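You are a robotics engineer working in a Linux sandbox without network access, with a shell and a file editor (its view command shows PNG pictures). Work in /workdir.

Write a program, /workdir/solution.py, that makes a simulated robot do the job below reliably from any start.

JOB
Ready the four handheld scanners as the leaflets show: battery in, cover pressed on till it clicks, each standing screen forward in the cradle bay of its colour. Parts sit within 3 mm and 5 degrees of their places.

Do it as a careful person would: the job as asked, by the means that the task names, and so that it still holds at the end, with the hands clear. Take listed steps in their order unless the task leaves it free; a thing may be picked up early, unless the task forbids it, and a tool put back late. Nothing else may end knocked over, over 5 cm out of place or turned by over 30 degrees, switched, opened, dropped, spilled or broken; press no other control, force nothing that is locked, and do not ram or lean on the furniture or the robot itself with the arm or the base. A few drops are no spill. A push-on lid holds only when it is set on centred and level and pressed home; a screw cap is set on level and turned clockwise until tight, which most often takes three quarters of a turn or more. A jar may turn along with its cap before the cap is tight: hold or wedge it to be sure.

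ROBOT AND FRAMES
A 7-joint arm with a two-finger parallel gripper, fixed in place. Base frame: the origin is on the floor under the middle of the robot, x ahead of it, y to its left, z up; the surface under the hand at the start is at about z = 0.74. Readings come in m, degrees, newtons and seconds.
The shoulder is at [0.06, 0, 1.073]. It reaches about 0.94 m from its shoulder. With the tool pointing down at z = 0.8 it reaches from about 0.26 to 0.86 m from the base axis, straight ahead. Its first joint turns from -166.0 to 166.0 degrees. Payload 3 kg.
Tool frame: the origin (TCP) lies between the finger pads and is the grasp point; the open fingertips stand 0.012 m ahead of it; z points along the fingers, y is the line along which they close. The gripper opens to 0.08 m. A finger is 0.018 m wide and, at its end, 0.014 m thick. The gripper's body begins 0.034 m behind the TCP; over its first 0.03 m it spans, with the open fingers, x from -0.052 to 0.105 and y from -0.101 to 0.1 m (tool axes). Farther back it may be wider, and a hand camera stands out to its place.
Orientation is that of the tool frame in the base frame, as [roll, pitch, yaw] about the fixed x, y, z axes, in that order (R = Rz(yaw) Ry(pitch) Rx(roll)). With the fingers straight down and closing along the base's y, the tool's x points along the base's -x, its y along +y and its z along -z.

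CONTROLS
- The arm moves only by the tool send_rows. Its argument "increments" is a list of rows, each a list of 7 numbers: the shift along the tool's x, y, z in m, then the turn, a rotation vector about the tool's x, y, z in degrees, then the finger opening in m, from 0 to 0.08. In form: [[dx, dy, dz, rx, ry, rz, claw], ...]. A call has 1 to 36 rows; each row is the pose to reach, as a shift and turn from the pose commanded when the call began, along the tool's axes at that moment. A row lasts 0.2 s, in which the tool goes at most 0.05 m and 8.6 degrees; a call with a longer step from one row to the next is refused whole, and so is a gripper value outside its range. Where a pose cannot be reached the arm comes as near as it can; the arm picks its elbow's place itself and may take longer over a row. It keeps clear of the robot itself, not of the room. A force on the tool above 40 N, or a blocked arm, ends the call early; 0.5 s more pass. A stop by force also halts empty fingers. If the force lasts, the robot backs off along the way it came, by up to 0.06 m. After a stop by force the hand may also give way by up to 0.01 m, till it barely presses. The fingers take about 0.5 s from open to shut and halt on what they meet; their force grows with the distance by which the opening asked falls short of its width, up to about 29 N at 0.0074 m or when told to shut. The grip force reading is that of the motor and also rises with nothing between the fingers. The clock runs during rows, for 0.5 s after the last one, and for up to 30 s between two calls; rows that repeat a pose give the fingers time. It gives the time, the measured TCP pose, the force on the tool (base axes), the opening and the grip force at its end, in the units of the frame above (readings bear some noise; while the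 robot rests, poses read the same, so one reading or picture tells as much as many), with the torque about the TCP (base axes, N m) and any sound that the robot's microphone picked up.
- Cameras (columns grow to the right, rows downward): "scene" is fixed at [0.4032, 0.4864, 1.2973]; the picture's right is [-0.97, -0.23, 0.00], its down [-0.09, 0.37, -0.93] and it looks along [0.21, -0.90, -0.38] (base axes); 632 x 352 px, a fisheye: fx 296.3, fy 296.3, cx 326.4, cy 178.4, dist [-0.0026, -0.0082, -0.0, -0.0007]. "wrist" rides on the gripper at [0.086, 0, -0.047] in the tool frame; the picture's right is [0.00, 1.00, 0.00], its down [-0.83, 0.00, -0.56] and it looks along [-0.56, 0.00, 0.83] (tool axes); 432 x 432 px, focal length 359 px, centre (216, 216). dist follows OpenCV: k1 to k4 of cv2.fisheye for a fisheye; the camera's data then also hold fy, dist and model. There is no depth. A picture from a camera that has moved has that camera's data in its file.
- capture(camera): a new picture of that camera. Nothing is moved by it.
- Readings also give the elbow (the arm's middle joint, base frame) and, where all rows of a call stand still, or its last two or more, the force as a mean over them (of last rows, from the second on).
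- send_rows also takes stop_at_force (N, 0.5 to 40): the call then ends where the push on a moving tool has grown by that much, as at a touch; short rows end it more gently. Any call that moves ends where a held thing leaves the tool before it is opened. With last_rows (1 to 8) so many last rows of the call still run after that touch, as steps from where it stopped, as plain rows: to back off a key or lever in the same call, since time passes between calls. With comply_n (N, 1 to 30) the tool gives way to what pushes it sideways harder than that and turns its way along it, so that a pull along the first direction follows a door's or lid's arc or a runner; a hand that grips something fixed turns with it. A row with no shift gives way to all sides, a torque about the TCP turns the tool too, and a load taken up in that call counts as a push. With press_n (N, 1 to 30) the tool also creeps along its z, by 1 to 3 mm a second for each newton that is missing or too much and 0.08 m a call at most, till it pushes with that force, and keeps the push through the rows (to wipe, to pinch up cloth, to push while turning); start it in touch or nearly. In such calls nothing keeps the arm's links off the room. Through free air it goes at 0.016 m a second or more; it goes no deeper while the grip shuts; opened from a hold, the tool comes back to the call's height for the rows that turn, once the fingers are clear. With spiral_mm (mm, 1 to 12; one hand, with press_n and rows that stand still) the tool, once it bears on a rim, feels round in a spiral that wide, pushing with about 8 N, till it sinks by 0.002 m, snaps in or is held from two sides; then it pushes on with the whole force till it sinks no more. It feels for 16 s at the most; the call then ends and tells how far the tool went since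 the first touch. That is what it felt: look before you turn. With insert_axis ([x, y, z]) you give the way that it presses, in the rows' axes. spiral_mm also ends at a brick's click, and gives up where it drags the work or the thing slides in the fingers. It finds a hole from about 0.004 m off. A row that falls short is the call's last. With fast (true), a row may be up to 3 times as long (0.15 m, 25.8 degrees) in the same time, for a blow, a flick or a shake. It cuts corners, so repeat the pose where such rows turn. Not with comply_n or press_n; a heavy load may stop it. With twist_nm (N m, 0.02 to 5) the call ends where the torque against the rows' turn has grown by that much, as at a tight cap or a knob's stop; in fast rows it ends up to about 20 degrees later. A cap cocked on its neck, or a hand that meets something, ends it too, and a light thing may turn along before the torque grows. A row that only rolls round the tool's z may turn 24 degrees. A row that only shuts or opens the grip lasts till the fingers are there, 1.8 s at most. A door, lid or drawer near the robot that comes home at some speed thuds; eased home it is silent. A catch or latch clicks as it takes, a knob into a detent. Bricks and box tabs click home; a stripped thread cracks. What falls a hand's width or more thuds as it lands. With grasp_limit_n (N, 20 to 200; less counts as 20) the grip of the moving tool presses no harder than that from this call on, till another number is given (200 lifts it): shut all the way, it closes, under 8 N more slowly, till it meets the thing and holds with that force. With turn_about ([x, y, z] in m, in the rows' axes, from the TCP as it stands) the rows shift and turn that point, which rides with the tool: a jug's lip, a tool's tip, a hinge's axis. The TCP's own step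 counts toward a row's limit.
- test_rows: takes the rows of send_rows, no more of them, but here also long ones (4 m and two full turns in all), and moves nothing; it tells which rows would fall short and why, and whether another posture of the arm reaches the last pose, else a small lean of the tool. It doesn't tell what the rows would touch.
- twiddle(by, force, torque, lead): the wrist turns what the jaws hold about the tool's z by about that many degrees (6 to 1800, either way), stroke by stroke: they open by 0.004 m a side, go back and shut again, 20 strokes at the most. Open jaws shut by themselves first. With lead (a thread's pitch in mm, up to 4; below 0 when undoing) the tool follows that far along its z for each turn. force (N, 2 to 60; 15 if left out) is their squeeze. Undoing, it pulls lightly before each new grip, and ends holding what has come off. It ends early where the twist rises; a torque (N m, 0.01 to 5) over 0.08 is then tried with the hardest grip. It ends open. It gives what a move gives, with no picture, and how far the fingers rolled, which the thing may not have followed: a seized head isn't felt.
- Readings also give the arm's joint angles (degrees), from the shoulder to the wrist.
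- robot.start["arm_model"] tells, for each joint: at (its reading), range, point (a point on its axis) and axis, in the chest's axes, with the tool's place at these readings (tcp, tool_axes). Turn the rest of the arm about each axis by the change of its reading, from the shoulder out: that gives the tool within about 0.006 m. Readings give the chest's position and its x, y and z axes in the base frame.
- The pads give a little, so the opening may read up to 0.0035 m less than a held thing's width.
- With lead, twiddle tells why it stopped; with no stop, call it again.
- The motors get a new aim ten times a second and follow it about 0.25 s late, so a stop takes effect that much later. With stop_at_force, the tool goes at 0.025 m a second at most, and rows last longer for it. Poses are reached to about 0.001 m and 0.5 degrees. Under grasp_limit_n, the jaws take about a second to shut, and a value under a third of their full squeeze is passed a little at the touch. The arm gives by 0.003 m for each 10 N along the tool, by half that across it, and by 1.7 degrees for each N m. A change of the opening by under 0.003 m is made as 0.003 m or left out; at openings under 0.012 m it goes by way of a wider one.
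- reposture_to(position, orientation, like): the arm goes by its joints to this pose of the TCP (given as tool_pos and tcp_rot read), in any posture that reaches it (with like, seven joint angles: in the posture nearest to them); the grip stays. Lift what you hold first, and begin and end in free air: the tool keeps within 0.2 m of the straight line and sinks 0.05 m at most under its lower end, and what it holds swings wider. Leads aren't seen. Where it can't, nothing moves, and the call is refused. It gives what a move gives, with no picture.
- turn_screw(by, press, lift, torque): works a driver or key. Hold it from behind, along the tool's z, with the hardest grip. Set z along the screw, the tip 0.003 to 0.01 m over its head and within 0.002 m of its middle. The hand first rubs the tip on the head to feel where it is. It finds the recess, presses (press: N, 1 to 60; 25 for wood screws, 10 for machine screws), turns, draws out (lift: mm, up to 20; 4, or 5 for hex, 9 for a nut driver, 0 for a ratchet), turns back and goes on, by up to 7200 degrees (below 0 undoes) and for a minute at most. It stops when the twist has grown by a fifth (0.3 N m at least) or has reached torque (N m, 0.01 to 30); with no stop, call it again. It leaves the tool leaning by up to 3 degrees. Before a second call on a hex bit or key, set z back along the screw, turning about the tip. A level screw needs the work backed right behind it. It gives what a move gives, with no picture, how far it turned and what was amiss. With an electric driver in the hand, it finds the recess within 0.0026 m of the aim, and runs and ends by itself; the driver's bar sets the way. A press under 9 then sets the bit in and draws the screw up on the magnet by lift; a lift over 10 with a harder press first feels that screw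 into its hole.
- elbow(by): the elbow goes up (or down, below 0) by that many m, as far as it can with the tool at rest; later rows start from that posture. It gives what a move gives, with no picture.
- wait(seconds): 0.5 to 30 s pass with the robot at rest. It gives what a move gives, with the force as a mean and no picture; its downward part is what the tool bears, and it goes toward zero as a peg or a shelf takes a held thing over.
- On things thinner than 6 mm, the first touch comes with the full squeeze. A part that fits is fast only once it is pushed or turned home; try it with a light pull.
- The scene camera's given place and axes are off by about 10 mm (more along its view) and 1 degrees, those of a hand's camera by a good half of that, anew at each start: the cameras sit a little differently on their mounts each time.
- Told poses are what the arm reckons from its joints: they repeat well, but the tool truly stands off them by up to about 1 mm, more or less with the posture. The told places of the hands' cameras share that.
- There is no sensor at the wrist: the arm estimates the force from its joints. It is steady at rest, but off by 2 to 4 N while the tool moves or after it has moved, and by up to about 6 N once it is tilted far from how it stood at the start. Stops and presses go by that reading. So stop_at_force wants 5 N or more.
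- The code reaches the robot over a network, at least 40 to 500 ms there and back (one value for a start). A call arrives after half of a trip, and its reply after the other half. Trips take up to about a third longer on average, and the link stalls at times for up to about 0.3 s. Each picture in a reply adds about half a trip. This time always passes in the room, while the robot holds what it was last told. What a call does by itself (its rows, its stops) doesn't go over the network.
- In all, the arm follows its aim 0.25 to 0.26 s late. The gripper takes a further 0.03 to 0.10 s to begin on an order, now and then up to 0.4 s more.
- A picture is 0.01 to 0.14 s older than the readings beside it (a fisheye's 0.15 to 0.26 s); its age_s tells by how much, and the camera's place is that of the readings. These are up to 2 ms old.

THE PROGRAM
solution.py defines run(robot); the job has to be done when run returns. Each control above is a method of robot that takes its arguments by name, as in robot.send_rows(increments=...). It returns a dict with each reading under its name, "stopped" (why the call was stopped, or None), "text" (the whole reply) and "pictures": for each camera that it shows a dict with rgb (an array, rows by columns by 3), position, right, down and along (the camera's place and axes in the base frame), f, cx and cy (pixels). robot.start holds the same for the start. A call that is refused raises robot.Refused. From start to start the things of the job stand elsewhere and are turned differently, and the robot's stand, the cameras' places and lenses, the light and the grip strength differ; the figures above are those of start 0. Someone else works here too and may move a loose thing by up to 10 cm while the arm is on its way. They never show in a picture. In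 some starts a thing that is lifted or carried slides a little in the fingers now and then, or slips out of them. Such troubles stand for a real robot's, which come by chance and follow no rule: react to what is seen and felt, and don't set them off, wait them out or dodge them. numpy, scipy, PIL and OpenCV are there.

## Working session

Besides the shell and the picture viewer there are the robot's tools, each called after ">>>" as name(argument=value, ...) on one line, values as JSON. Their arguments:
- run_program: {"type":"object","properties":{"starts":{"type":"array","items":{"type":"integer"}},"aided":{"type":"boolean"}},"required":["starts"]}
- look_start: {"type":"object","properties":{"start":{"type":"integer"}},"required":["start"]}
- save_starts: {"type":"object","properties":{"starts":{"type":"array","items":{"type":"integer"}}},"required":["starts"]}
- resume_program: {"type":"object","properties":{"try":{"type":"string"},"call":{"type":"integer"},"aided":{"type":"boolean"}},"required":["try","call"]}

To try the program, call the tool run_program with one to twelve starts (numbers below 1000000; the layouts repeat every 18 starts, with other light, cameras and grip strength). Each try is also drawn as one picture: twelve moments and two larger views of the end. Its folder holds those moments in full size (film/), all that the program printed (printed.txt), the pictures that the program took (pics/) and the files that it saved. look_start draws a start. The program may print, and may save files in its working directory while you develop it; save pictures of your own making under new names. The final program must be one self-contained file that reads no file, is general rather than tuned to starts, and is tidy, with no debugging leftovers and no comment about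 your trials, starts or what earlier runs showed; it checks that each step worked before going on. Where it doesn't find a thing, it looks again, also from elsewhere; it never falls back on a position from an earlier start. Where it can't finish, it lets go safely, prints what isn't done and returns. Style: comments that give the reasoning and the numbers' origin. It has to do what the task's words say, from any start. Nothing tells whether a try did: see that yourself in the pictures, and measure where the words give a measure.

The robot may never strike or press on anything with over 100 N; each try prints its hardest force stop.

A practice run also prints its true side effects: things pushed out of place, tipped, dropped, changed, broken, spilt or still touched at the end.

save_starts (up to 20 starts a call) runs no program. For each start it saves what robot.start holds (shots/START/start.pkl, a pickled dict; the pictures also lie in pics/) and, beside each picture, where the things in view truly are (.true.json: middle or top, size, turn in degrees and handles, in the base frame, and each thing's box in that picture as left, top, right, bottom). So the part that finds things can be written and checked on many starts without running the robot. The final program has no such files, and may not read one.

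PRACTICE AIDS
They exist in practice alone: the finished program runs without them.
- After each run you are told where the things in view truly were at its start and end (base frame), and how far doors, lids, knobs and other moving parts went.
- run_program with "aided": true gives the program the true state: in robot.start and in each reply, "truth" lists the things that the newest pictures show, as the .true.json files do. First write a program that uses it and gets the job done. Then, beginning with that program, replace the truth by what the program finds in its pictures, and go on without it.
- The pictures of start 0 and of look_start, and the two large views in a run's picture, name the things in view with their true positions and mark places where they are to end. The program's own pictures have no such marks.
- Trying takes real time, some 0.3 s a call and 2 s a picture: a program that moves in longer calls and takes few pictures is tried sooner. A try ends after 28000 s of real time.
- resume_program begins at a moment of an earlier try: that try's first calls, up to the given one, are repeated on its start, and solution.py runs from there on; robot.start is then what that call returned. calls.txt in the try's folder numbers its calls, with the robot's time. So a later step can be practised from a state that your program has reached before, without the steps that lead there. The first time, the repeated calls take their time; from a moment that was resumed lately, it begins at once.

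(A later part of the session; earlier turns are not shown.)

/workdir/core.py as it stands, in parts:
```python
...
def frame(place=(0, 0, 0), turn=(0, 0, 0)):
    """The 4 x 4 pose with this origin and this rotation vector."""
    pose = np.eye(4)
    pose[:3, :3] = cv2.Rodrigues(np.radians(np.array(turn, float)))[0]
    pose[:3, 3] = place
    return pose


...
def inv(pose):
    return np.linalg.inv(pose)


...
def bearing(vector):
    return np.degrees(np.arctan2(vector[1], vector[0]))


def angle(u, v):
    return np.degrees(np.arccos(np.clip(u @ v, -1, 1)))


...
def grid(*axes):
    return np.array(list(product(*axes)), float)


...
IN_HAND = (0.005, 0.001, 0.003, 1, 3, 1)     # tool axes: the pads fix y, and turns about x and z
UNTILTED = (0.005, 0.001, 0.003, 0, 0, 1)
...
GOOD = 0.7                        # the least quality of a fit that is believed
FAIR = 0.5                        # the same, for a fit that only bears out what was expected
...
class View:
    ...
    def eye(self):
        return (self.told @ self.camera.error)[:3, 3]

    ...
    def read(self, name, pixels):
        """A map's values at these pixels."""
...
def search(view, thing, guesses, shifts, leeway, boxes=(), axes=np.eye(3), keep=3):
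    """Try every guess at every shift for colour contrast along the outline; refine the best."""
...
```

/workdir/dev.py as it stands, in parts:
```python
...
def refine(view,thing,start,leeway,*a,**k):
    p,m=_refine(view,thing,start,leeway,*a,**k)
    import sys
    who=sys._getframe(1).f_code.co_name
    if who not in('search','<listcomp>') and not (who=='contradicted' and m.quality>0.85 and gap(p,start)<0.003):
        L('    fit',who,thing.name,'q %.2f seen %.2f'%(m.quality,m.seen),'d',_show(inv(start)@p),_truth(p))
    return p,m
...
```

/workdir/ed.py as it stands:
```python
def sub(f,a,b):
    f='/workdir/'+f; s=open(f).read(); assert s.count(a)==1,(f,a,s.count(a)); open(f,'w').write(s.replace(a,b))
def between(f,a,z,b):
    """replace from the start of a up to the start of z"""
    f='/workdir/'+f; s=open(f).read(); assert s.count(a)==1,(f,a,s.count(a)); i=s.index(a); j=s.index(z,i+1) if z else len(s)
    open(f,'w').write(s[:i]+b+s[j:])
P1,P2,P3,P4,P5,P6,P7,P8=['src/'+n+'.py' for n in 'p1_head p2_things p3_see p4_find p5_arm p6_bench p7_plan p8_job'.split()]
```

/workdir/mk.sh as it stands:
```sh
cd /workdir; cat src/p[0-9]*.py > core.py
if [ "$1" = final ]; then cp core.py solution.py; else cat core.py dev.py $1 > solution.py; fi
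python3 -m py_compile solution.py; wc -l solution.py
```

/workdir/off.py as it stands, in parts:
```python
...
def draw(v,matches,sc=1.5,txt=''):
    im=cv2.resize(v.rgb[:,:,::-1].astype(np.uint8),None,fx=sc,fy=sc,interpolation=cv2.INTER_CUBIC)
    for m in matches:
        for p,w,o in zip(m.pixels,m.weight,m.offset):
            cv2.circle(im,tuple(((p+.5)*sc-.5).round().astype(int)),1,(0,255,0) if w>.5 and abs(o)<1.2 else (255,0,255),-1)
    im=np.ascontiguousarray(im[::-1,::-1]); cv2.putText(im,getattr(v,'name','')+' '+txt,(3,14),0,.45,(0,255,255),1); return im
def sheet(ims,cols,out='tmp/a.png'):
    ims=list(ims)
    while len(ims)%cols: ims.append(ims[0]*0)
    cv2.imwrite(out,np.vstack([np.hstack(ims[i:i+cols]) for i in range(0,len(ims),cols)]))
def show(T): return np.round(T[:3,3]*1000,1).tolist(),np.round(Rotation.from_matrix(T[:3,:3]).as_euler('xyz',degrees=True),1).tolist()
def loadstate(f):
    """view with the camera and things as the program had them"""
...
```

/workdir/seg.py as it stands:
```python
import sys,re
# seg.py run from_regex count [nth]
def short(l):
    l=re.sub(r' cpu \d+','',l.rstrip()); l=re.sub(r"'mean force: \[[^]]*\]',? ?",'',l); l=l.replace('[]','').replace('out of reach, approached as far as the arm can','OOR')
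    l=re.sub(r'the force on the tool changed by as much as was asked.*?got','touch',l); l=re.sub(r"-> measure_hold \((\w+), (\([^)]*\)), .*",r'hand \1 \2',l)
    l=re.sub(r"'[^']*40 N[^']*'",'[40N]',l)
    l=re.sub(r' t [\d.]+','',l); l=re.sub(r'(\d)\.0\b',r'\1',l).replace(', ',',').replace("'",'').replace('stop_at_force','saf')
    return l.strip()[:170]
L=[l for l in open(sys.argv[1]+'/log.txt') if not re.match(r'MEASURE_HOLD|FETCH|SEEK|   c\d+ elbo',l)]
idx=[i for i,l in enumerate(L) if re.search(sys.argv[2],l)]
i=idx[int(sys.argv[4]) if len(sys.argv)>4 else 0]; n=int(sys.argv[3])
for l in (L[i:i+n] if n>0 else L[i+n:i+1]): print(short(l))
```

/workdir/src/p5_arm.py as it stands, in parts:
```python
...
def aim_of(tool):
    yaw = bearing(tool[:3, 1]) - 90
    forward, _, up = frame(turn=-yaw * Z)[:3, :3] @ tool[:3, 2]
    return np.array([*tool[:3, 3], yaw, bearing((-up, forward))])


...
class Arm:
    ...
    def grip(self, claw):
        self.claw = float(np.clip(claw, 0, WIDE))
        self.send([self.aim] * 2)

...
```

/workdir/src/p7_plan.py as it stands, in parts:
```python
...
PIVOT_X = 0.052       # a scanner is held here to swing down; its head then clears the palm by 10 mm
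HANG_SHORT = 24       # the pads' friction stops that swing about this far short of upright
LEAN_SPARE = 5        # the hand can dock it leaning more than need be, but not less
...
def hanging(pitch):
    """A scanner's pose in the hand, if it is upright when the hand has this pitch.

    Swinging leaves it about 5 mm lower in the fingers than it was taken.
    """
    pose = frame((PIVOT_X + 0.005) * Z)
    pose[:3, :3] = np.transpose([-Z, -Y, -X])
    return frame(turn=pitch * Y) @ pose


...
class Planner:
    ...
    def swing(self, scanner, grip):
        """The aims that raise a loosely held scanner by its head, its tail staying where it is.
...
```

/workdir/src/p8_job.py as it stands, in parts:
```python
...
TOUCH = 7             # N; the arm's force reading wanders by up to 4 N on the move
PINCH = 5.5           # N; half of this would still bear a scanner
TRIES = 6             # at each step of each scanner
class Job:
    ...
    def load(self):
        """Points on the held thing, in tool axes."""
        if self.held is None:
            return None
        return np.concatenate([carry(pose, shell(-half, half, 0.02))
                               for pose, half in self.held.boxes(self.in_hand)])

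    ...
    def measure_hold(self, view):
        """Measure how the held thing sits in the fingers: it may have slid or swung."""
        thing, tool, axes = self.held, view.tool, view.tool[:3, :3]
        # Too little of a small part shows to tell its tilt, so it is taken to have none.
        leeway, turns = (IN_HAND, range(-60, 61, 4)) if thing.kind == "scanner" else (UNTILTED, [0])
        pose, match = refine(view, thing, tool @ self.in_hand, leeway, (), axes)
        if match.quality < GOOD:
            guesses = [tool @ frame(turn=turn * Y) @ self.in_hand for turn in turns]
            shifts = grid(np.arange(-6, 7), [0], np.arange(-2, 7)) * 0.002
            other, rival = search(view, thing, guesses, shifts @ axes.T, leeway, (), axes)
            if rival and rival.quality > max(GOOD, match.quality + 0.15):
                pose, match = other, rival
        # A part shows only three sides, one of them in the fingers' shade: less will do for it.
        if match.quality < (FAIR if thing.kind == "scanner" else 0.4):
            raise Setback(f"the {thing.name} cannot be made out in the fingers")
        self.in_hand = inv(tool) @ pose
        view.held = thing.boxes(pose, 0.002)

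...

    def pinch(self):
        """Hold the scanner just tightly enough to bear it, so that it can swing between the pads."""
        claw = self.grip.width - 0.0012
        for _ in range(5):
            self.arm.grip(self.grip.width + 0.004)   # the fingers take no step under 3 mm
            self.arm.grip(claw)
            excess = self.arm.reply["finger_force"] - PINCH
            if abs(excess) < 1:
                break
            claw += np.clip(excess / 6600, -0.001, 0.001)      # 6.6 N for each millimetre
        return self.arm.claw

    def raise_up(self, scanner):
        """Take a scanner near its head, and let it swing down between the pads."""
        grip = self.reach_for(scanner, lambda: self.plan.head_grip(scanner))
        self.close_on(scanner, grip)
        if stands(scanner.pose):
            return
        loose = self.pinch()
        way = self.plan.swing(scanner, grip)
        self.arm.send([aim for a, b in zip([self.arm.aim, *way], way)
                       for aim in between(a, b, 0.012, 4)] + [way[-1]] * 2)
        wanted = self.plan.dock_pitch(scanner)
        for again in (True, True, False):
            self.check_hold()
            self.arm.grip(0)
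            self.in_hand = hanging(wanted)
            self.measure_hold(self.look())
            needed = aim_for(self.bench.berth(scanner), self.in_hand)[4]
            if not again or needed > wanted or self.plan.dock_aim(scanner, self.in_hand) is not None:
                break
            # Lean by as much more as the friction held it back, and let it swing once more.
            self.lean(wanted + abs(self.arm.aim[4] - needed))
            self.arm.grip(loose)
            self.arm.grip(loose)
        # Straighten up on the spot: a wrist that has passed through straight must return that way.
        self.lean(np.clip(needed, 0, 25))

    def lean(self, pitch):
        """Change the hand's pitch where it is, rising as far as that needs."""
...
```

View /workdir/tmp/a.png

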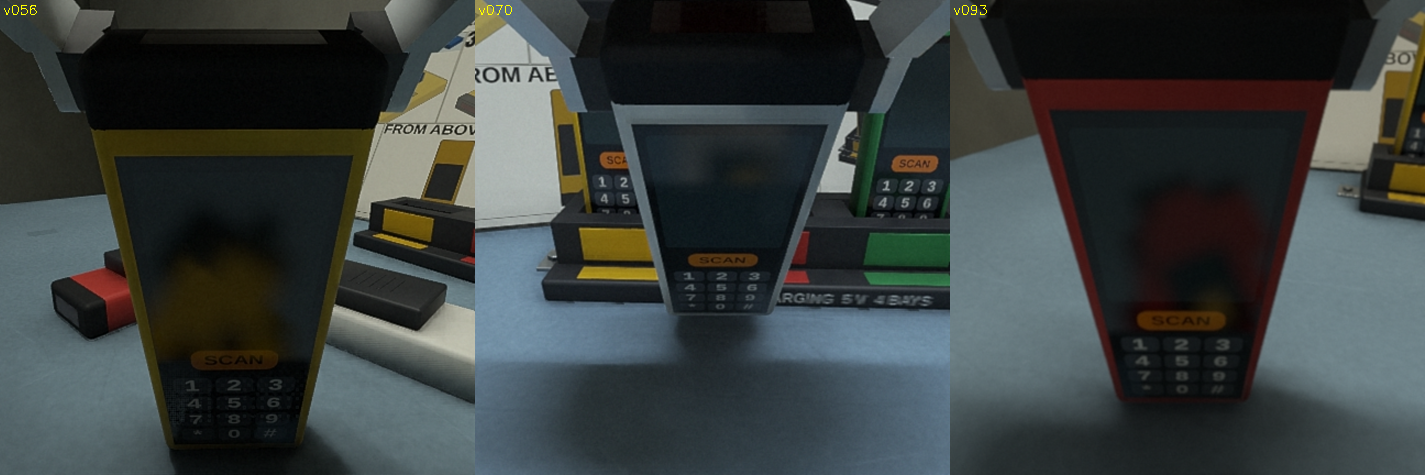

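```bash
cd /workdir && cat > hang.py <<'EOF'
exec(open('/workdir/off.py').read())
import re
rows=[]
for r in sys.argv[1:]:
    L=open(r+'/log.txt').read().split('\n')
    for i,l in enumerate(L):
        if l.startswith('RAISE_UP'):
            seg=[]
            for x in L[i+1:]:
                if x.startswith(('RAISE_UP','CHECK_BERTH','!!')): break
                seg.append(x)
            sw=[k for k,x in enumerate(seg) if re.match(r'   c\d+ send (1[5-9]|2\d)  t',x) and re.search(r' o 0.05[4-7]',x)]
            h=[x for x in seg if '-> measure_hold' in x]; v=[x for x in seg[sw[0]:] if 'LOOK' in x] if sw else []
            if not sw or not h: continue
            f=lambda x:float(re.search(r' o [\d.]+ ([\d.-]+)',x)[1])
            pos,e=eval(h[0].split('measure_hold')[1])[1]; T=frame(np.array(pos)/1000); T[:3,:3]=Rotation.from_euler('xyz',e,degrees=True).as_matrix()
            d=pickle.load(open(r+'/'+v[0].split()[1]+'.pkl','rb'))['last']; R=np.eye(4); R[:3,:3]=Rotation.from_euler('xyz',d['tcp_rot'],degrees=True).as_matrix()
            p=bearing(-T[[2,0],0]); o=inv(T)[:3,3]*1000
            rows.append((f(seg[sw[0]]),f(seg[sw[0]-1]),f(seg[sw[0]+1]),aim_of(R)[4],aim_of(R)[4]-p,p,o[0],o[2],r[5:],l.split()[1],len([x for x in seg if x.startswith('LEAN')])))
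for x in sorted(rows): print('pinch %.1f/%.1f full %.0f lean %.0f short %.0f p %.0f along %.0f across %.0f'%x[:8],*x[8:])
EOF
python3 hang.py runs/015* runs/014_start1
```

```text
pinch 2.9/2.7 full 33 lean 31 short 22 p 9 along 67 across 16 015_start5 green 0
pinch 2.9/3.5 full 33 lean 29 short 24 p 6 along 68 across 16 015_start6 red 0
pinch 3.3/3.4 full 33 lean 31 short 23 p 8 along 67 across 16 015_start5 white 0
pinch 3.9/4.6 full 43 lean 31 short 75 p -43 along 71 across 14 015_start2 white 0
pinch 4.1/5.0 full 43 lean 31 short 21 p 10 along 66 across 17 015_start2 green 0
pinch 4.3/4.0 full 22 lean 32 short 18 p 14 along 65 across 12 015_start7 white 0
pinch 4.3/4.8 full 25 lean 29 short 18 p 11 along 64 across 11 015_start3 red 0
pinch 4.3/4.8 full 44 lean 31 short 76 p -45 along 67 across 12 015_start2 white 0
pinch 4.3/5.0 full 23 lean 31 short 17 p 13 along 64 across 11 015_start7 green 0
pinch 4.3/5.2 full 25 lean 29 short 19 p 10 along 64 across 12 015_start3 yellow 0
pinch 4.5/4.6 full 44 lean 34 short 20 p 14 along 66 across 18 015_start2 red 0
pinch 4.5/4.6 full 44 lean 40 short 23 p 17 along 67 across 17 015_start2 yellow 0
pinch 4.7/4.8 full 23 lean 36 short 19 p 17 along 64 across 10 015_start7 yellow 0
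pinch 4.7/4.9 full 25 lean 29 short 18 p 11 along 63 across 11 015_start3 green 0
pinch 5.0/4.6 full 25 lean 29 short 18 p 11 along 64 across 12 015_start3 white 0
pinch 5.0/4.9 full 23 lean 32 short 19 p 13 along 64 across 11 015_start7 red 0
pinch 5.4/5.4 full 29 lean 32 short 21 p 11 along 62 across 11 015_start4 white 0
pinch 5.7/6.2 full 29 lean 31 short 23 p 8 along 60 across 12 015_start4 green 0
pinch 6.0/6.2 full 32 lean 34 short 29 p 5 along 59 across 8 015_start5 red 0
pinch 6.2/6.0 full 28 lean 36 short 20 p 16 along 63 across 13 015_start4 yellow 0
pinch 6.2/6.0 full 29 lean 32 short 20 p 12 along 61 across 10 015_start4 red 0
pinch 6.4/6.4 full 31 lean 33 short 26 p 7 along 59 across 10 014_start1 green 0
pinch 6.4/6.4 full 33 lean 40 short 90 p -51 along 47 across 1 015_start5 yellow 0
pinch 6.5/6.2 full 33 lean 29 short 31 p -3 along 60 across 8 015_start6 white 0
pinch 6.5/7.1 full 32 lean 33 short 24 p 8 along 60 across 9 014_start1 white 0
pinch 6.6/5.9 full 33 lean 29 short 30 p -1 along 60 across 8 015_start6 yellow 0
pinch 6.6/6.4 full 32 lean 29 short 23 p 5 along 62 across 9 015_start6 green 0
pinch 6.6/7.0 full 32 lean 33 short 28 p 5 along 59 across 9 014_start1 red 0
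pinch 7.1/6.5 full 31 lean 33 short 25 p 8 along 60 across 11 014_start1 yellow 0
```

```bash
cd /workdir && cat > tmp/t.py <<'EOF'
import pickle,glob
for r in sorted(glob.glob('runs/015*')):
    C=pickle.load(open(r+'/calls.pkl','rb')); out=[]
    for i,(n,k,rep) in enumerate(C):
        if n=='send_rows' and len(k['increments'])==2 and 0.052<k['increments'][0][6]<0.0562 and 0.054<rep['opening']<0.057 and abs(C[i-1][1].get('increments',[[0]*7])[0][6]-0.0594)<1e-4:
            out.append((round(k['increments'][0][6]*1000,2),rep['finger_force']))
    print(r[-6:],' '.join('%.2f:%.1f'%o for o in sorted(out)))
EOF
python3 tmp/t.py
```

```text
start2 54.20:9.4 54.20:9.7 54.20:9.8 54.20:10.3 54.20:10.3 54.62:8.7 54.78:8.5 54.79:4.6 54.84:4.1 54.85:4.8 54.93:4.5 54.93:5.0 54.94:4.6 55.11:4.4 55.23:4.6
start3 54.17:8.0 54.20:7.4 54.20:7.6 54.20:7.6 54.20:7.9 54.32:4.5 54.49:4.4 54.52:4.8 54.52:5.2 54.55:4.6 54.56:4.9
start4 54.20:8.5 54.20:8.9 54.20:8.9 54.20:8.9 54.65:8.6 54.72:5.4 54.72:6.0 54.72:6.0 54.75:6.6 54.91:6.2 55.12:3.0
start5 54.20:6.6 54.20:6.7 54.20:7.1 54.20:7.3 54.37:6.7 54.38:6.7 54.44:7.3 54.47:6.9 54.53:6.2 54.55:6.9 54.56:6.7 54.68:6.4 54.72:6.5 54.75:7.2 54.76:6.9 54.87:3.3 54.97:3.4 55.00:2.7
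start6 54.20:7.0 54.20:7.0 54.20:7.1 54.20:7.2 54.43:6.4 54.43:6.6 54.44:6.8 54.46:7.1 54.59:6.2 54.64:6.8 54.70:5.9 54.84:7.0 55.06:3.5
start7 54.00:6.5 54.00:6.9 54.02:7.3 54.08:7.1 54.15:4.5 54.20:4.2 54.20:4.3 54.20:6.7 54.20:6.9 54.20:6.9 54.22:4.0 54.23:4.7 54.26:4.3 54.29:4.9 54.32:4.8 54.38:4.5 54.41:4.5 54.41:5.0
```

```bash
cd /workdir && cat > tmp/e.py <<'EOF'
import sys; sys.path.insert(0,'/workdir')
from ed import *
sub(P7,'''    Swinging leaves it about 5 mm lower in the fingers than it was taken.
    """
    pose = frame((PIVOT_X + 0.005) * Z)''','''    It swings about the pads' edge and not their middle, which shifts it by about 10 mm each way.
    """
    pose = frame((0.01, 0, PIVOT_X + 0.009))''')
sub(P7,"HANG_SHORT = 24 ","HANG_SHORT = 27 ")
sub(P8,"range(-60, 61, 4))","range(-32, 33, 4))")
sub(P8,"shifts = grid(np.arange(-6, 7), [0], np.arange(-2, 7)) * 0.002","shifts = grid(np.arange(-6, 7), [0], np.arange(-3, 7)) * 0.002")
sub(P8,"if rival and rival.quality > max(GOOD, match.quality + 0.15):","if (rival and rival.quality > max(GOOD, match.quality + 0.15)\n                    and rival.seen > 0.8 * match.seen):")
sub(P8,"PINCH = 5.5           # N; half of this would still bear a scanner","PINCH = 5.3           # N; half of this bears a scanner, but lets it slide as it swings")
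between(P8,"    def pinch(","    def raise_up(",'''    def pinch(self):
        """Hold the scanner so lightly that it can swing. Gives the opening asked and the force."""
        for short in np.arange(0.0004, 0.003, 0.0003):
            self.arm.grip(self.grip.width + 0.004)   # the fingers make no move under 3 mm
            self.arm.grip(self.grip.width - short)
            if self.arm.reply["finger_force"] > PINCH:
                break
        return self.arm.claw, self.arm.reply["finger_force"]

''')
sub(P8,"        loose = self.pinch()\n","        claw, force = self.pinch()\n")
between(P8,"            # Lean by as much more","        # Straighten up on",'''            # The grip goes in steps of 0.65 mm, or 3 N. If it cannot be eased by one, lean farther.
            if force > 7.3:
                claw, force = claw + 0.00065, force - 3
            else:
                self.lean(wanted + abs(self.arm.aim[4] - needed))
            self.arm.grip(claw)
            self.arm.grip(claw)       # time to swing
''')
EOF
python3 tmp/e.py && sh mk.sh && cat > tmp/t.py <<'EOF'
exec(open('/workdir/off.py').read())
import re
for r in sorted(glob.glob('runs/015*')):
    L=open(r+'/log.txt').read().split('\n'); first=False
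    for i,l in enumerate(L):
        if l.startswith('CORRECT_HANG'): first=True
        m=re.match(r'  LOOK (v\d+)',l)
        if m and first:
            first=False
            v,b=loadstate(r+'/'+m[1]+'.pkl'); s=[s for s in b.scanners if s.name==v.heldname][0]; out=[]
            for g in (-10,8,28):
                class J: pass
                j=J(); j.held=s; j.in_hand=hanging(g); t0=time.time()
                try: Job.measure_hold(j,v)
                except Setback as e: out.append('FAIL'); continue
                p=v.tool@j.in_hand; t=[t for t in v.truth if s.colour in t['name']][0]
                out.append('%.1f/%.0f'%(np.linalg.norm(p[:3,3]-t['centre'])*1000,angle(p[:3,2],Z)-t['tilt']))
            print(r[-6:],s.colour,*out,end=' | ')
EOF
python3 tmp/t.py
```

```text
1702 solution.py
start2 yellow 2.5/-0 2.5/-0 2.5/-0 | start2 red 2.2/-1 2.2/-1 2.2/-1 | start2 green 2.1/0 2.1/0 2.1/0 | start2 white 60.7/-57 1.8/-0 1.8/-0 | start2 white 54.6/-53 FAIL FAIL | start3 yellow 1.4/0 1.4/0 1.4/0 | start3 red 1.1/0 1.1/0 1.1/0 | start3 green 1.1/-0 1.1/-0 1.1/-0 | start3 white 1.6/0 1.5/0 1.5/0 | start4 yellow 1.3/-0 1.3/-0 1.3/0 | start4 red 1.3/-0 1.3/-0 1.3/-0 | start4 green 0.6/0 0.6/0 0.6/0 | start4 white 0.9/-0 0.9/-0 0.9/-0 | start5 yellow 1.2/-0 1.2/-0 1.2/-0 | start5 red FAIL FAIL FAIL | start5 green 1.8/0 1.8/0 1.8/0 | start5 white FAIL FAIL FAIL | start6 yellow 0.9/-0 0.9/-0 0.9/-0 | start6 red 1.3/-1 1.3/-1 1.3/-1 | start6 green 1.7/1 1.7/1 1.7/1 | start6 white 1.1/0 1.1/1 1.1/1 | start7 yellow 2.2/-0 2.2/-0 2.4/-0 | start7 red 2.2/0 2.2/0 2.2/0 | start7 green 1.8/-0 1.8/-0 1.8/-0 | start7 white 2.3/-1 2.3/-1 2.3/-1 | 
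```

```bash
cd /workdir && cat > tmp/t.py <<'EOF'
exec(open('/workdir/off.py').read())
import re
ims=[]
for r,col,nth,g in (('runs/015_start5','red',0,8),('runs/015_start5','white',0,8),('runs/015_start2','white',0,-10),('runs/015_start2','white',1,8)):
    L=open(r+'/log.txt').read().split('\n')
    i=[i for i,l in enumerate(L) if l.startswith('CORRECT_HANG '+col)][nth]
    name=[l.split()[1] for l in L[i:] if l.startswith('  LOOK')][0]
    v,b=loadstate(r+'/'+name+'.pkl'); s=[s for s in b.scanners if s.name==v.heldname][0]
    tool=v.tool; axes=tool[:3,:3]; ih=hanging(g)
    guesses = [tool @ frame(turn=turn * Y) @ ih for turn in range(-32,33,4)]
    shifts = grid(np.arange(-6, 7), [0], np.arange(-3, 7)) * 0.002
    p,m=search(v,s,guesses,shifts@axes.T,IN_HAND,(),axes)
    t=[t for t in v.truth if s.colour in t['name']][0]
    print(col,m.quality,m.seen,show(inv(tool)@p),np.round((p[:3,3]-t['centre'])*1000,1),angle(p[:3,2],Z),t['tilt'])
    ims.append(draw(v,[m],0.9))
sheet(ims,4)
EOF
python3 tmp/t.py
```

```text
red 0.6834678994674309 0.8324324324324325 ([13.5, 0.9, 58.1], [0.1, 84.5, -179.8]) [ 0.5 -0.5  0.9] 61.093109801852435 61
white 0.6426327182974005 0.9459459459459459 ([25.6, -0.9, 64.5], [0.8, 82.1, -179.4]) [ 0.3 -0.7  1. ] 66.93848621855673 67
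white 0.7564188302943299 0.9298245614035088 ([-27.8, 0.0, 44.4], [-179.7, 45.1, -0.0]) [ 33.7 -21.4  45.7] 14.029652802622563 71
white 0.6531882630835244 0.9351351351351351 ([26.3, -0.8, 64.0], [-0.2, 81.5, 179.5]) [-0.7 -0.3  1.9] 67.30201096714299 68
```

View /workdir/tmp/a.png

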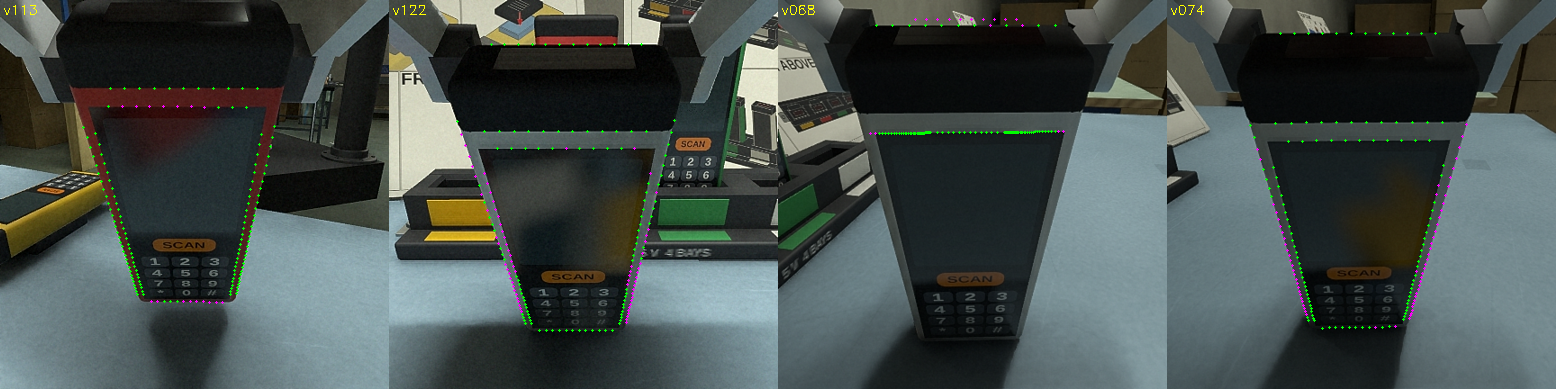

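```bash
cd /workdir && cat > tmp/e.py <<'EOF'
import sys; sys.path.insert(0,'/workdir')
from ed import *
between(P8,"        # Too little of a small part shows","        # A part shows only",'''        if thing.kind == "scanner":
            leeway, holds = IN_HAND, [hanging(pitch) for pitch in range(-16, 41, 4)]
        else:       # too little of a small part shows to tell its tilt, so it is taken to have none
            leeway, holds = UNTILTED, [self.grip.in_hand]
        pose, match = refine(view, thing, tool @ self.in_hand, leeway, (), axes)
        if match.quality < GOOD:
            shifts = grid(np.arange(-6, 7), [0], np.arange(-4, 7)) * 0.002 @ axes.T
            other, rival = search(view, thing, [tool @ hold for hold in holds], shifts, leeway, (),
                                  axes)
            if rival and rival.quality > max(FAIR, match.quality + 0.15):
                pose, match = other, rival
''')
EOF
python3 tmp/e.py && sh mk.sh && cat > tmp/t.py <<'EOF'
exec(open('/workdir/off.py').read())
import re
for r in sorted(glob.glob('runs/015*')):
    L=open(r+'/log.txt').read().split('\n'); first=False
    for i,l in enumerate(L):
        if l.startswith('CORRECT_HANG'): first=True
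        m=re.match(r'  LOOK (v\d+)',l)
        if m and first:
            first=False
            v,b=loadstate(r+'/'+m[1]+'.pkl'); s=[s for s in b.scanners if s.name==v.heldname][0]; out=[]
            for g in (0,8,28):
                class J: pass
                j=J(); j.held=s; j.in_hand=hanging(g); t0=time.time()
                try: Job.measure_hold(j,v)
                except Setback as e: out.append('FAIL'); continue
                p=v.tool@j.in_hand; t=[t for t in v.truth if s.colour in t['name']][0]
                out.append(round(np.linalg.norm(p[:3,3]-t['centre'])*1000))
            print(*out,end=' | ')
EOF
python3 tmp/t.py; python3 seg.py runs/015_start5 "tilt 1[0-9][0-9] vs" 14 0 | cut -c1-150
```

```text
1703 solution.py
2 2 2 | 2 2 2 | 2 2 2 | 2 2 2 | 2 2 2 | 2 1 1 | 1 1 1 | 1 1 1 | 2 2 2 | 1 1 1 | 1 1 1 | 1 1 1 | 1 1 1 | 1 1 1 | 1 1 1 | 2 2 2 | 1 1 1 | 1 1 1 | 1 1 1 | 2 2 2 | 1 1 1 | 2 2 2 | 2 2 2 | 2 2 2 | 2 2 2 | ?? HELD yellow scanner truly off by [79.2,-0.5,71.9] tilt 146 vs 1
fit measure_hold yellow scanner q 0.17 seen 0.19 d ([-1.3,0,-1.4],[0,0.8,-0]) (T,black bat,[59.6,69.5,37.1],-40,146)
hand False ([-42,-0,-21.2],[179.9,-27.6,0])
c275 send 4  [350.4,346.4,813.7] F [0.3,-0.1,3.2] o 0.056 33.1 q [48,24,2,126,-1,58,1]
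c276 send 13 {saf: 7} [351.1,347.6,755.6] F [0.9,-0.2,-0.4] o 0.0558 32.5 q [48,32,2,124,-2,51,1] ["stopped in row 13: touch"]
-> lower [-0.1,0.6,0.9] [0.3,0.3]
c277 send 2  [351.4,347.9,755.5] F [0.5,-0.4,0.5] o 0.0678 0.2 q [48,32,2,123,-2,52,1]
c278 send 4  [375,377.6,825.9] F [0.2,0.6,0.4] o 0.0678 0 q [47,28,3,117,-2,63,1]
c279 send 7  [348.3,343.6,834.3] F [0,0.1,0.8] o 0.0798 0 q [46,11,3,147,-2,22,2]
LOOK v073 c280
fit contradicted yellow scanner q 0.08 seen 1.00 d ([3.2,0.2,-0.1],[0,0,-0.5]) (T,black bat,[66.2,79.2,6.9],-40,180)
!! SETBACK the yellow scanner is no longer where it was
RECOVER
c281 send 2  [348.3,344,840.7] F [0.2,-1.1,0.5] o 0.0798 0 q [46,10,3,147,-2,23,1]
```

>>> run_program(starts=[8,9,10,11,12,13,14,15,16,17,20,23], aided=true)

```text
start 8: the program ran to its end; ended at 8 s after 6 calls; force stops 0; side effects: none; picture: runs/016_start8/film.png
truly, at the start (base frame, m): yellow handheld scanner middle [0.534, 0.12, 0.752], turned 121.0 degrees; blue battery middle [0.572, 0.323, 0.748], turned 152.0 degrees; red handheld scanner middle [0.62, 0.232, 0.752], turned 90.0 degrees; blue battery middle [0.43, 0.246, 0.748], turned -127.0 degrees; green handheld scanner middle [0.626, -0.023, 0.752], turned 82.0 degrees; blue battery middle [0.504, 0.476, 0.748], turned -88.0 degrees; white handheld scanner middle [0.707, 0.327, 0.752], turned 98.0 degrees; blue battery middle [0.598, 0.419, 0.748], turned -161.0 degrees; black battery cover middle [0.518, -0.142, 0.746], turned 11.0 degrees; black battery cover middle [0.528, -0.238, 0.746], turned -18.0 degrees; black battery cover middle [0.639, -0.114, 0.746], turned -81.0 degrees; black battery cover middle [0.696, -0.215, 0.746], turned 9.0 degrees
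truly, at the end (base frame, m): yellow handheld scanner middle [0.534, 0.12, 0.752], turned 121.0 degrees; blue battery middle [0.572, 0.323, 0.748], turned 152.0 degrees; red handheld scanner middle [0.62, 0.232, 0.752], turned 90.0 degrees; blue battery middle [0.43, 0.246, 0.748], turned -127.0 degrees; green handheld scanner middle [0.626, -0.023, 0.752], turned 82.0 degrees; blue battery middle [0.504, 0.476, 0.748], turned -88.0 degrees; white handheld scanner middle [0.707, 0.327, 0.752], turned 98.0 degrees; blue battery middle [0.598, 0.419, 0.748], turned -161.0 degrees; black battery cover middle [0.518, -0.142, 0.746], turned 11.0 degrees; black battery cover middle [0.528, -0.238, 0.746], turned -18.0 degrees; black battery cover middle [0.639, -0.114, 0.746], turned -81.0 degrees; black battery cover middle [0.696, -0.215, 0.746], turned 9.0 degrees
  return _methods._mean(a, axis=axis, dtype=dtype,
  ret = ret.dtype.type(ret / rcount)
Stopped: the cradle is not to be seen.
Not done: the yellow scanner (no battery, no cover, not in its bay).
Not done: the red scanner (no battery, no cover, not in its bay).
Not done: the green scanner (no battery, no cover, not in its bay).
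Not done: the white scanner (no battery, no cover, not in its bay).

start 9: the program ran to its end; ended at 487 s after 274 calls; force stops 0; side effects: none; picture: runs/016_start9/film.png
truly, at the start (base frame, m): yellow handheld scanner middle [0.616, 0.34, 0.752], turned 151.0 degrees; blue battery middle [0.41, 0.346, 0.748], turned 27.0 degrees; red handheld scanner middle [0.535, 0.206, 0.752], turned -85.0 degrees; blue battery middle [0.689, 0.192, 0.748], turned -147.0 degrees; green handheld scanner middle [0.499, -0.084, 0.752], turned -152.0 degrees; blue battery middle [0.743, 0.522, 0.748], turned 7.0 degrees; white handheld scanner middle [0.634, 0.047, 0.752], turned 95.0 degrees; blue battery middle [0.772, 0.311, 0.748], turned 143.0 degrees; black battery cover middle [0.615, -0.331, 0.746], turned 160.0 degrees; black battery cover middle [0.511, -0.332, 0.746], turned -171.0 degrees; black battery cover middle [0.704, -0.213, 0.746], turned -36.0 degrees; black battery cover middle [0.721, -0.378, 0.746], turned -143.0 degrees
truly, at the end (base frame, m): yellow handheld scanner middle [0.78, 0.182, 0.831], turned 90.0 degrees; red handheld scanner middle [0.781, 0.094, 0.831], turned 90.0 degrees; green handheld scanner middle [0.781, 0.005, 0.831], turned 90.0 degrees; white handheld scanner middle [0.78, -0.083, 0.831], turned 90.0 degrees

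start 10: the program ran to its end; ended at 656 s after 354 calls; force stops 0; side effects: none; picture: runs/016_start10/film.png
truly, at the start (base frame, m): yellow handheld scanner middle [0.633, 0.006, 0.752], turned 79.0 degrees; blue battery middle [0.681, 0.33, 0.748], turned 87.0 degrees; red handheld scanner middle [0.566, 0.238, 0.752], turned -24.0 degrees; blue battery middle [0.786, 0.394, 0.748], turned -33.0 degrees; green handheld scanner middle [0.685, -0.295, 0.752], turned 0.0 degrees; blue battery middle [0.448, 0.329, 0.748], turned -119.0 degrees; white handheld scanner middle [0.551, 0.106, 0.752], turned -88.0 degrees; blue battery middle [0.644, 0.486, 0.748], turned 85.0 degrees; black battery cover middle [0.479, -0.024, 0.746], turned -79.0 degrees; black battery cover middle [0.6, -0.344, 0.746], turned 145.0 degrees; black battery cover middle [0.788, -0.252, 0.746], turned -137.0 degrees; black battery cover middle [0.482, -0.11, 0.746], turned -11.0 degrees
truly, at the end (base frame, m): yellow handheld scanner middle [0.779, 0.182, 0.831], turned 90.0 degrees; red handheld scanner middle [0.78, 0.094, 0.831], turned 90.0 degrees; green handheld scanner middle [0.781, 0.005, 0.831], turned 90.0 degrees; white handheld scanner middle [0.78, -0.081, 0.831], turned 90.0 degrees; black battery cover middle [0.798, 0.182, 0.835], turned -90.0 degrees
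Setback: the fingers met something beside the battery.
Setback: the battery is no longer where it was.
Setback: the cover cannot be made out in the fingers.
Setback: the cover cannot be made out in the fingers.
Setback: the cover cannot be made out in the fingers.
Setback: the cover cannot be made out in the fingers.

start 11: the program ran to its end; ended at 547 s after 309 calls; force stops 0; side effects: none; picture: runs/016_start11/film.png
truly, at the start (base frame, m): yellow handheld scanner middle [0.627, -0.052, 0.752], turned 93.0 degrees; blue battery middle [0.447, 0.206, 0.748], turned -175.0 degrees; red handheld scanner middle [0.593, 0.164, 0.752], turned 56.0 degrees; blue battery middle [0.762, 0.326, 0.748], turned 179.0 degrees; green handheld scanner middle [0.624, -0.128, 0.752], turned 89.0 degrees; blue battery middle [0.688, 0.353, 0.748], turned 113.0 degrees; white handheld scanner middle [0.512, 0.055, 0.752], turned 89.0 degrees; blue battery middle [0.443, 0.336, 0.748], turned 99.0 degrees; black battery cover middle [0.615, -0.209, 0.746], turned 109.0 degrees; black battery cover middle [0.48, -0.341, 0.746], turned -155.0 degrees; black battery cover middle [0.754, -0.284, 0.746], turned 67.0 degrees; black battery cover middle [0.708, -0.4, 0.746], turned 16.0 degrees
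truly, at the end (base frame, m): yellow handheld scanner middle [0.78, 0.132, 0.831], turned 90.0 degrees; red handheld scanner middle [0.781, 0.044, 0.831], turned 90.0 degrees; green handheld scanner middle [0.78, -0.044, 0.831], turned 90.0 degrees; white handheld scanner middle [0.78, -0.132, 0.831], turned 90.0 degrees; black battery cover middle [0.798, -0.132, 0.835], turned 90.0 degrees
Setback: the fingers met something beside the battery.
Setback: the battery is no longer where it was.

start 12: the program ran to its end; ended at 549 s after 333 calls; force stops 0; side effects: none; picture: runs/016_start12/film.png
truly, at the start (base frame, m): yellow handheld scanner middle [0.534, 0.012, 0.752], turned -97.0 degrees; blue battery middle [0.677, 0.298, 0.748], turned -150.0 degrees; red handheld scanner middle [0.625, 0.179, 0.752], turned 89.0 degrees; blue battery middle [0.562, 0.351, 0.748], turned 7.0 degrees; green handheld scanner middle [0.743, -0.188, 0.752], turned 72.0 degrees; blue battery middle [0.64, 0.44, 0.748], turned -160.0 degrees; white handheld scanner middle [0.616, 0.098, 0.752], turned 91.0 degrees; blue battery middle [0.79, 0.343, 0.748], turned 51.0 degrees; black battery cover middle [0.534, -0.343, 0.746], turned -25.0 degrees; black battery cover middle [0.574, -0.236, 0.746], turned -36.0 degrees; black battery cover middle [0.399, -0.028, 0.746], turned 69.0 degrees; black battery cover middle [0.676, -0.335, 0.746], turned -21.0 degrees
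truly, at the end (base frame, m): yellow handheld scanner middle [0.781, 0.182, 0.831], turned 90.0 degrees; red handheld scanner middle [0.781, 0.094, 0.831], turned 90.0 degrees; green handheld scanner middle [0.781, 0.006, 0.831], turned 90.0 degrees; white handheld scanner middle [0.78, -0.082, 0.831], turned 90.0 degrees
Setback: the fingers did not get the battery.
Setback: the cover cannot be made out in the fingers.

start 13: the program ran to its end; ended at 565 s after 348 calls; force stops 0; side effects: none; picture: runs/016_start13/film.png
truly, at the start (base frame, m): yellow handheld scanner middle [0.607, -0.044, 0.752], turned 101.0 degrees; blue battery middle [0.631, 0.214, 0.748], turned 86.0 degrees; red handheld scanner middle [0.604, 0.061, 0.752], turned 78.0 degrees; blue battery middle [0.777, 0.336, 0.748], turned -85.0 degrees; green handheld scanner middle [0.614, -0.157, 0.752], turned 105.0 degrees; blue battery middle [0.771, 0.242, 0.748], turned -34.0 degrees; white handheld scanner middle [0.42, 0.177, 0.752], turned -42.0 degrees; blue battery middle [0.581, 0.391, 0.748], turned 62.0 degrees; black battery cover middle [0.628, -0.313, 0.746], turned -102.0 degrees; black battery cover middle [0.478, -0.287, 0.746], turned 22.0 degrees; black battery cover middle [0.759, -0.264, 0.746], turned 106.0 degrees; black battery cover middle [0.785, -0.379, 0.746], turned -18.0 degrees
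truly, at the end (base frame, m): yellow handheld scanner middle [0.78, 0.132, 0.831], turned 90.0 degrees; red handheld scanner middle [0.779, 0.043, 0.831], turned 90.0 degrees; green handheld scanner middle [0.78, -0.043, 0.831], turned 90.0 degrees; white handheld scanner middle [0.78, -0.132, 0.831], turned 90.0 degrees
Setback: the battery has slid in the fingers.
Setback: the fingers did not get the cover.

start 14: the program ran to its end; ended at 1145 s after 637 calls; force stops 0; side effects: none; picture: runs/016_start14/film.png
truly, at the start (base frame, m): yellow handheld scanner middle [0.599, 0.031, 0.752], turned 105.0 degrees; blue battery middle [0.744, 0.352, 0.748], turned -104.0 degrees; red handheld scanner middle [0.442, 0.282, 0.752], turned 51.0 degrees; blue battery middle [0.742, 0.474, 0.748], turned 20.0 degrees; green handheld scanner middle [0.423, -0.005, 0.752], turned 73.0 degrees; blue battery middle [0.645, 0.401, 0.748], turned 179.0 degrees; white handheld scanner middle [0.617, 0.257, 0.752], turned 150.0 degrees; blue battery middle [0.515, 0.52, 0.748], turned 106.0 degrees; black battery cover middle [0.445, -0.202, 0.746], turned 107.0 degrees; black battery cover middle [0.533, -0.215, 0.746], turned 11.0 degrees; black battery cover middle [0.639, -0.106, 0.746], turned 91.0 degrees; black battery cover middle [0.67, -0.198, 0.746], turned 135.0 degrees
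truly, at the end (base frame, m): yellow handheld scanner middle [0.599, 0.031, 0.752], turned 105.0 degrees; red handheld scanner middle [0.781, 0.143, 0.831], turned 90.0 degrees; green handheld scanner middle [0.781, 0.056, 0.831], turned 90.0 degrees; white handheld scanner middle [0.78, -0.032, 0.831], turned 90.0 degrees; blue battery middle [0.596, 0.03, 0.764], turned 105.0 degrees; black battery cover middle [0.799, 0.143, 0.835], turned -90.0 degrees; black battery cover middle [0.67, -0.198, 0.746], turned 135.0 degrees
Setback: the battery does not sit right on the yellow scanner.
Setback: the battery does not go onto the yellow scanner.
Setback: the battery does not go onto the yellow scanner.
Setback: the battery does not go onto the yellow scanner.
Setback: the battery cannot be made out in the fingers.
Setback: the battery does not go onto the yellow scanner.
Not done: the yellow scanner (no battery, no cover, not in its bay).

start 15: the program ran to its end; ended at 745 s after 518 calls; force stops 0; side effects: none; picture: runs/016_start15/film.png
truly, at the start (base frame, m): yellow handheld scanner middle [0.602, 0.045, 0.752], turned 90.0 degrees; blue battery middle [0.65, 0.417, 0.748], turned -157.0 degrees; red handheld scanner middle [0.549, 0.277, 0.752], turned -126.0 degrees; blue battery middle [0.679, 0.201, 0.748], turned 180.0 degrees; green handheld scanner middle [0.597, -0.039, 0.752], turned 91.0 degrees; blue battery middle [0.407, 0.328, 0.748], turned -112.0 degrees; white handheld scanner middle [0.558, 0.122, 0.752], turned -87.0 degrees; blue battery middle [0.517, 0.53, 0.748], turned 19.0 degrees; black battery cover middle [0.668, -0.311, 0.746], turned -99.0 degrees; black battery cover middle [0.382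, -0.159, 0.746], turned 178.0 degrees; black battery cover middle [0.46, -0.043, 0.746], turned 173.0 degrees; black battery cover middle [0.725, -0.216, 0.746], turned -111.0 degrees
truly, at the end (base frame, m): yellow handheld scanner middle [0.78, 0.233, 0.831], turned 90.0 degrees; red handheld scanner middle [0.78, 0.144, 0.831], turned 90.0 degrees; green handheld scanner middle [0.78, 0.056, 0.831], turned 90.0 degrees; white handheld scanner middle [0.559, 0.116, 0.752], turned -87.0 degrees; black battery cover middle [0.799, 0.057, 0.835], turned -90.0 degrees; black battery cover middle [0.799, 0.233, 0.835], turned -90.0 degrees; black battery cover middle [0.799, 0.144, 0.835], turned 90.0 degrees; black battery cover middle [0.563, 0.117, 0.77], turned -87.0 degrees
Setback: the white scanner is no longer where it was.
Setback: no cover can be reached.
Setback: no cover can be reached.
Setback: no cover can be reached.
Not done: the white scanner (no cover, not in its bay).

start 16: the program ran to its end; ended at 721 s after 470 calls; force stops 0; side effects: none; picture: runs/016_start16/film.png
truly, at the start (base frame, m): yellow handheld scanner middle [0.521, 0.365, 0.752], turned -51.0 degrees; blue battery middle [0.233, 0.622, 0.748], turned -7.0 degrees; red handheld scanner middle [0.38, 0.605, 0.752], turned 111.0 degrees; blue battery middle [0.305, 0.466, 0.748], turned 166.0 degrees; green handheld scanner middle [0.544, 0.222, 0.752], turned -48.0 degrees; blue battery middle [0.353, 0.728, 0.748], turned -103.0 degrees; white handheld scanner middle [0.436, 0.473, 0.752], turned 133.0 degrees; blue battery middle [0.276, 0.803, 0.748], turned 9.0 degrees; black battery cover middle [0.768, 0.133, 0.746], turned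 -143.0 degrees; black battery cover middle [0.685, 0.262, 0.746], turned -51.0 degrees; black battery cover middle [0.728, 0.327, 0.746], turned 41.0 degrees; black battery cover middle [0.79, 0.24, 0.746], turned -89.0 degrees
truly, at the end (base frame, m): yellow handheld scanner middle [0.528, 0.645, 0.831], turned 135.0 degrees; white handheld scanner middle [0.479, 0.498, 0.765], turned 140.0 degrees
Setback: the green scanner hangs at the wrong angle for its bay.
Setback: the white scanner hangs at the wrong angle for its bay.
Setback: the white scanner is no longer where it was.
Setback: the white scanner is no longer where it was.
Not done: the white scanner (not in its bay).

start 17: the program ran to its end; ended at 469 s after 267 calls; force stops 0; side effects: none; picture: runs/016_start17/film.png
truly, at the start (base frame, m): yellow handheld scanner middle [0.628, -0.091, 0.752], turned 94.0 degrees; blue battery middle [0.47, -0.019, 0.748], turned 44.0 degrees; red handheld scanner middle [0.5, 0.166, 0.752], turned -11.0 degrees; blue battery middle [0.403, 0.186, 0.748], turned 178.0 degrees; green handheld scanner middle [0.628, -0.23, 0.752], turned 44.0 degrees; blue battery middle [0.65, 0.141, 0.748], turned -173.0 degrees; white handheld scanner middle [0.625, 0.008, 0.752], turned 85.0 degrees; blue battery middle [0.612, 0.35, 0.748], turned 101.0 degrees; black battery cover middle [0.451, -0.169, 0.746], turned -80.0 degrees; black battery cover middle [0.474, -0.394, 0.746], turned -13.0 degrees; black battery cover middle [0.609, -0.358, 0.746], turned 68.0 degrees
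truly, at the end (base frame, m): yellow handheld scanner middle [0.78, 0.082, 0.831], turned 90.0 degrees; red handheld scanner middle [0.781, -0.006, 0.831], turned 90.0 degrees; green handheld scanner middle [0.78, -0.094, 0.831], turned 90.0 degrees; white handheld scanner middle [0.78, -0.182, 0.831], turned 90.0 degrees; black battery cover middle [0.798, -0.182, 0.835], turned 90.0 degrees; black battery cover middle [0.799, -0.006, 0.835], turned -90.0 degrees; black battery cover middle [0.799, -0.094, 0.835], turned 90.0 degrees

start 20: the program ran to its end; ended at 705 s after 425 calls; force stops 0; side effects: none; picture: runs/016_start20/film.png
truly, at the start (base frame, m): yellow handheld scanner middle [0.327, 0.386, 0.752], turned -168.0 degrees; blue battery middle [0.126, 0.795, 0.748], turned 146.0 degrees; red handheld scanner middle [0.237, 0.565, 0.752], turned 146.0 degrees; blue battery middle [0.059, 0.701, 0.748], turned -145.0 degrees; green handheld scanner middle [0.455, 0.229, 0.752], turned 93.0 degrees; blue battery middle [0.193, 0.686, 0.748], turned -146.0 degrees; white handheld scanner middle [0.36, 0.658, 0.752], turned 54.0 degrees; blue battery middle [0.214, 0.765, 0.748], turned 69.0 degrees; black battery cover middle [0.657, 0.374, 0.746], turned 133.0 degrees; black battery cover middle [0.745, 0.207, 0.746], turned 129.0 degrees; black battery cover middle [0.567, 0.471, 0.746], turned 26.0 degrees; black battery cover middle [0.732, 0.33, 0.746], turned 74.0 degrees
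truly, at the end (base frame, m): yellow handheld scanner middle [0.458, 0.717, 0.831], turned 135.0 degrees; red handheld scanner middle [0.521, 0.654, 0.831], turned 135.0 degrees; green handheld scanner middle [0.485, 0.331, 0.815], turned -142.0 degrees; white handheld scanner middle [0.645, 0.529, 0.831], turned 135.0 degrees; black battery cover middle [0.534, 0.667, 0.835], turned 135.0 degrees; black battery cover middle [0.658, 0.542, 0.835], turned 135.0 degrees; black battery cover middle [0.474, 0.346, 0.819], turned -142.0 degrees
Setback: there is no room to lean the hand.
Setback: the red scanner hangs at the wrong angle for its bay.
Setback: the green scanner cannot be made out in the fingers.
Setback: there is no room to set the green scanner down.
Setback: there is no room to set the green scanner down.
Setback: there is no room to lean the hand.
Setback: the green scanner slipped out of the fingers.
Setback: the green scanner hangs at the wrong angle for its bay.
Setback: the white scanner hangs at the wrong angle for its bay.
Not done: the green scanner (not in its bay).

start 23: the program ran to its end; ended at 1172 s after 618 calls; force stops 0; side effects: none; picture: runs/016_start23/film.png
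truly, at the start (base frame, m): yellow handheld scanner middle [0.416, 0.431, 0.752], turned 143.0 degrees; blue battery middle [0.251, 0.611, 0.748], turned 151.0 degrees; red handheld scanner middle [0.332, 0.577, 0.752], turned -52.0 degrees; blue battery middle [0.088, 0.685, 0.748], turned -177.0 degrees; green handheld scanner middle [0.62, 0.398, 0.752], turned -64.0 degrees; blue battery middle [0.216, 0.818, 0.748], turned 85.0 degrees; white handheld scanner middle [0.407, 0.54, 0.752], turned 135.0 degrees; blue battery middle [0.311, 0.706, 0.748], turned -34.0 degrees; black battery cover middle [0.713, 0.319, 0.746], turned 54.0 degrees; black battery cover middle [0.799, 0.245, 0.746], turned 133.0 degrees; black battery cover middle [0.805, 0.395, 0.746], turned -130.0 degrees; black battery cover middle [0.618, 0.129, 0.746], turned -15.0 degrees
truly, at the end (base frame, m): yellow handheld scanner middle [0.459, 0.716, 0.831], turned 135.0 degrees; red handheld scanner middle [0.33, 0.575, 0.752], turned -52.0 degrees; blue battery middle [0.331, 0.576, 0.769], turned 128.0 degrees; green handheld scanner middle [0.583, 0.591, 0.831], turned 134.0 degrees; white handheld scanner middle [0.645, 0.529, 0.831], turned 135.0 degrees; black battery cover middle [0.805, 0.395, 0.746], turned -130.0 degrees
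Setback: the battery does not sit right on the red scanner.
Setback: the battery does not go onto the red scanner.
Setback: the battery does not go onto the red scanner.
Setback: the battery does not go onto the red scanner.
Setback: the battery does not go onto the red scanner.
Setback: the battery does not go onto the red scanner.
Not done: the red scanner (no battery, no cover, not in its bay).
```

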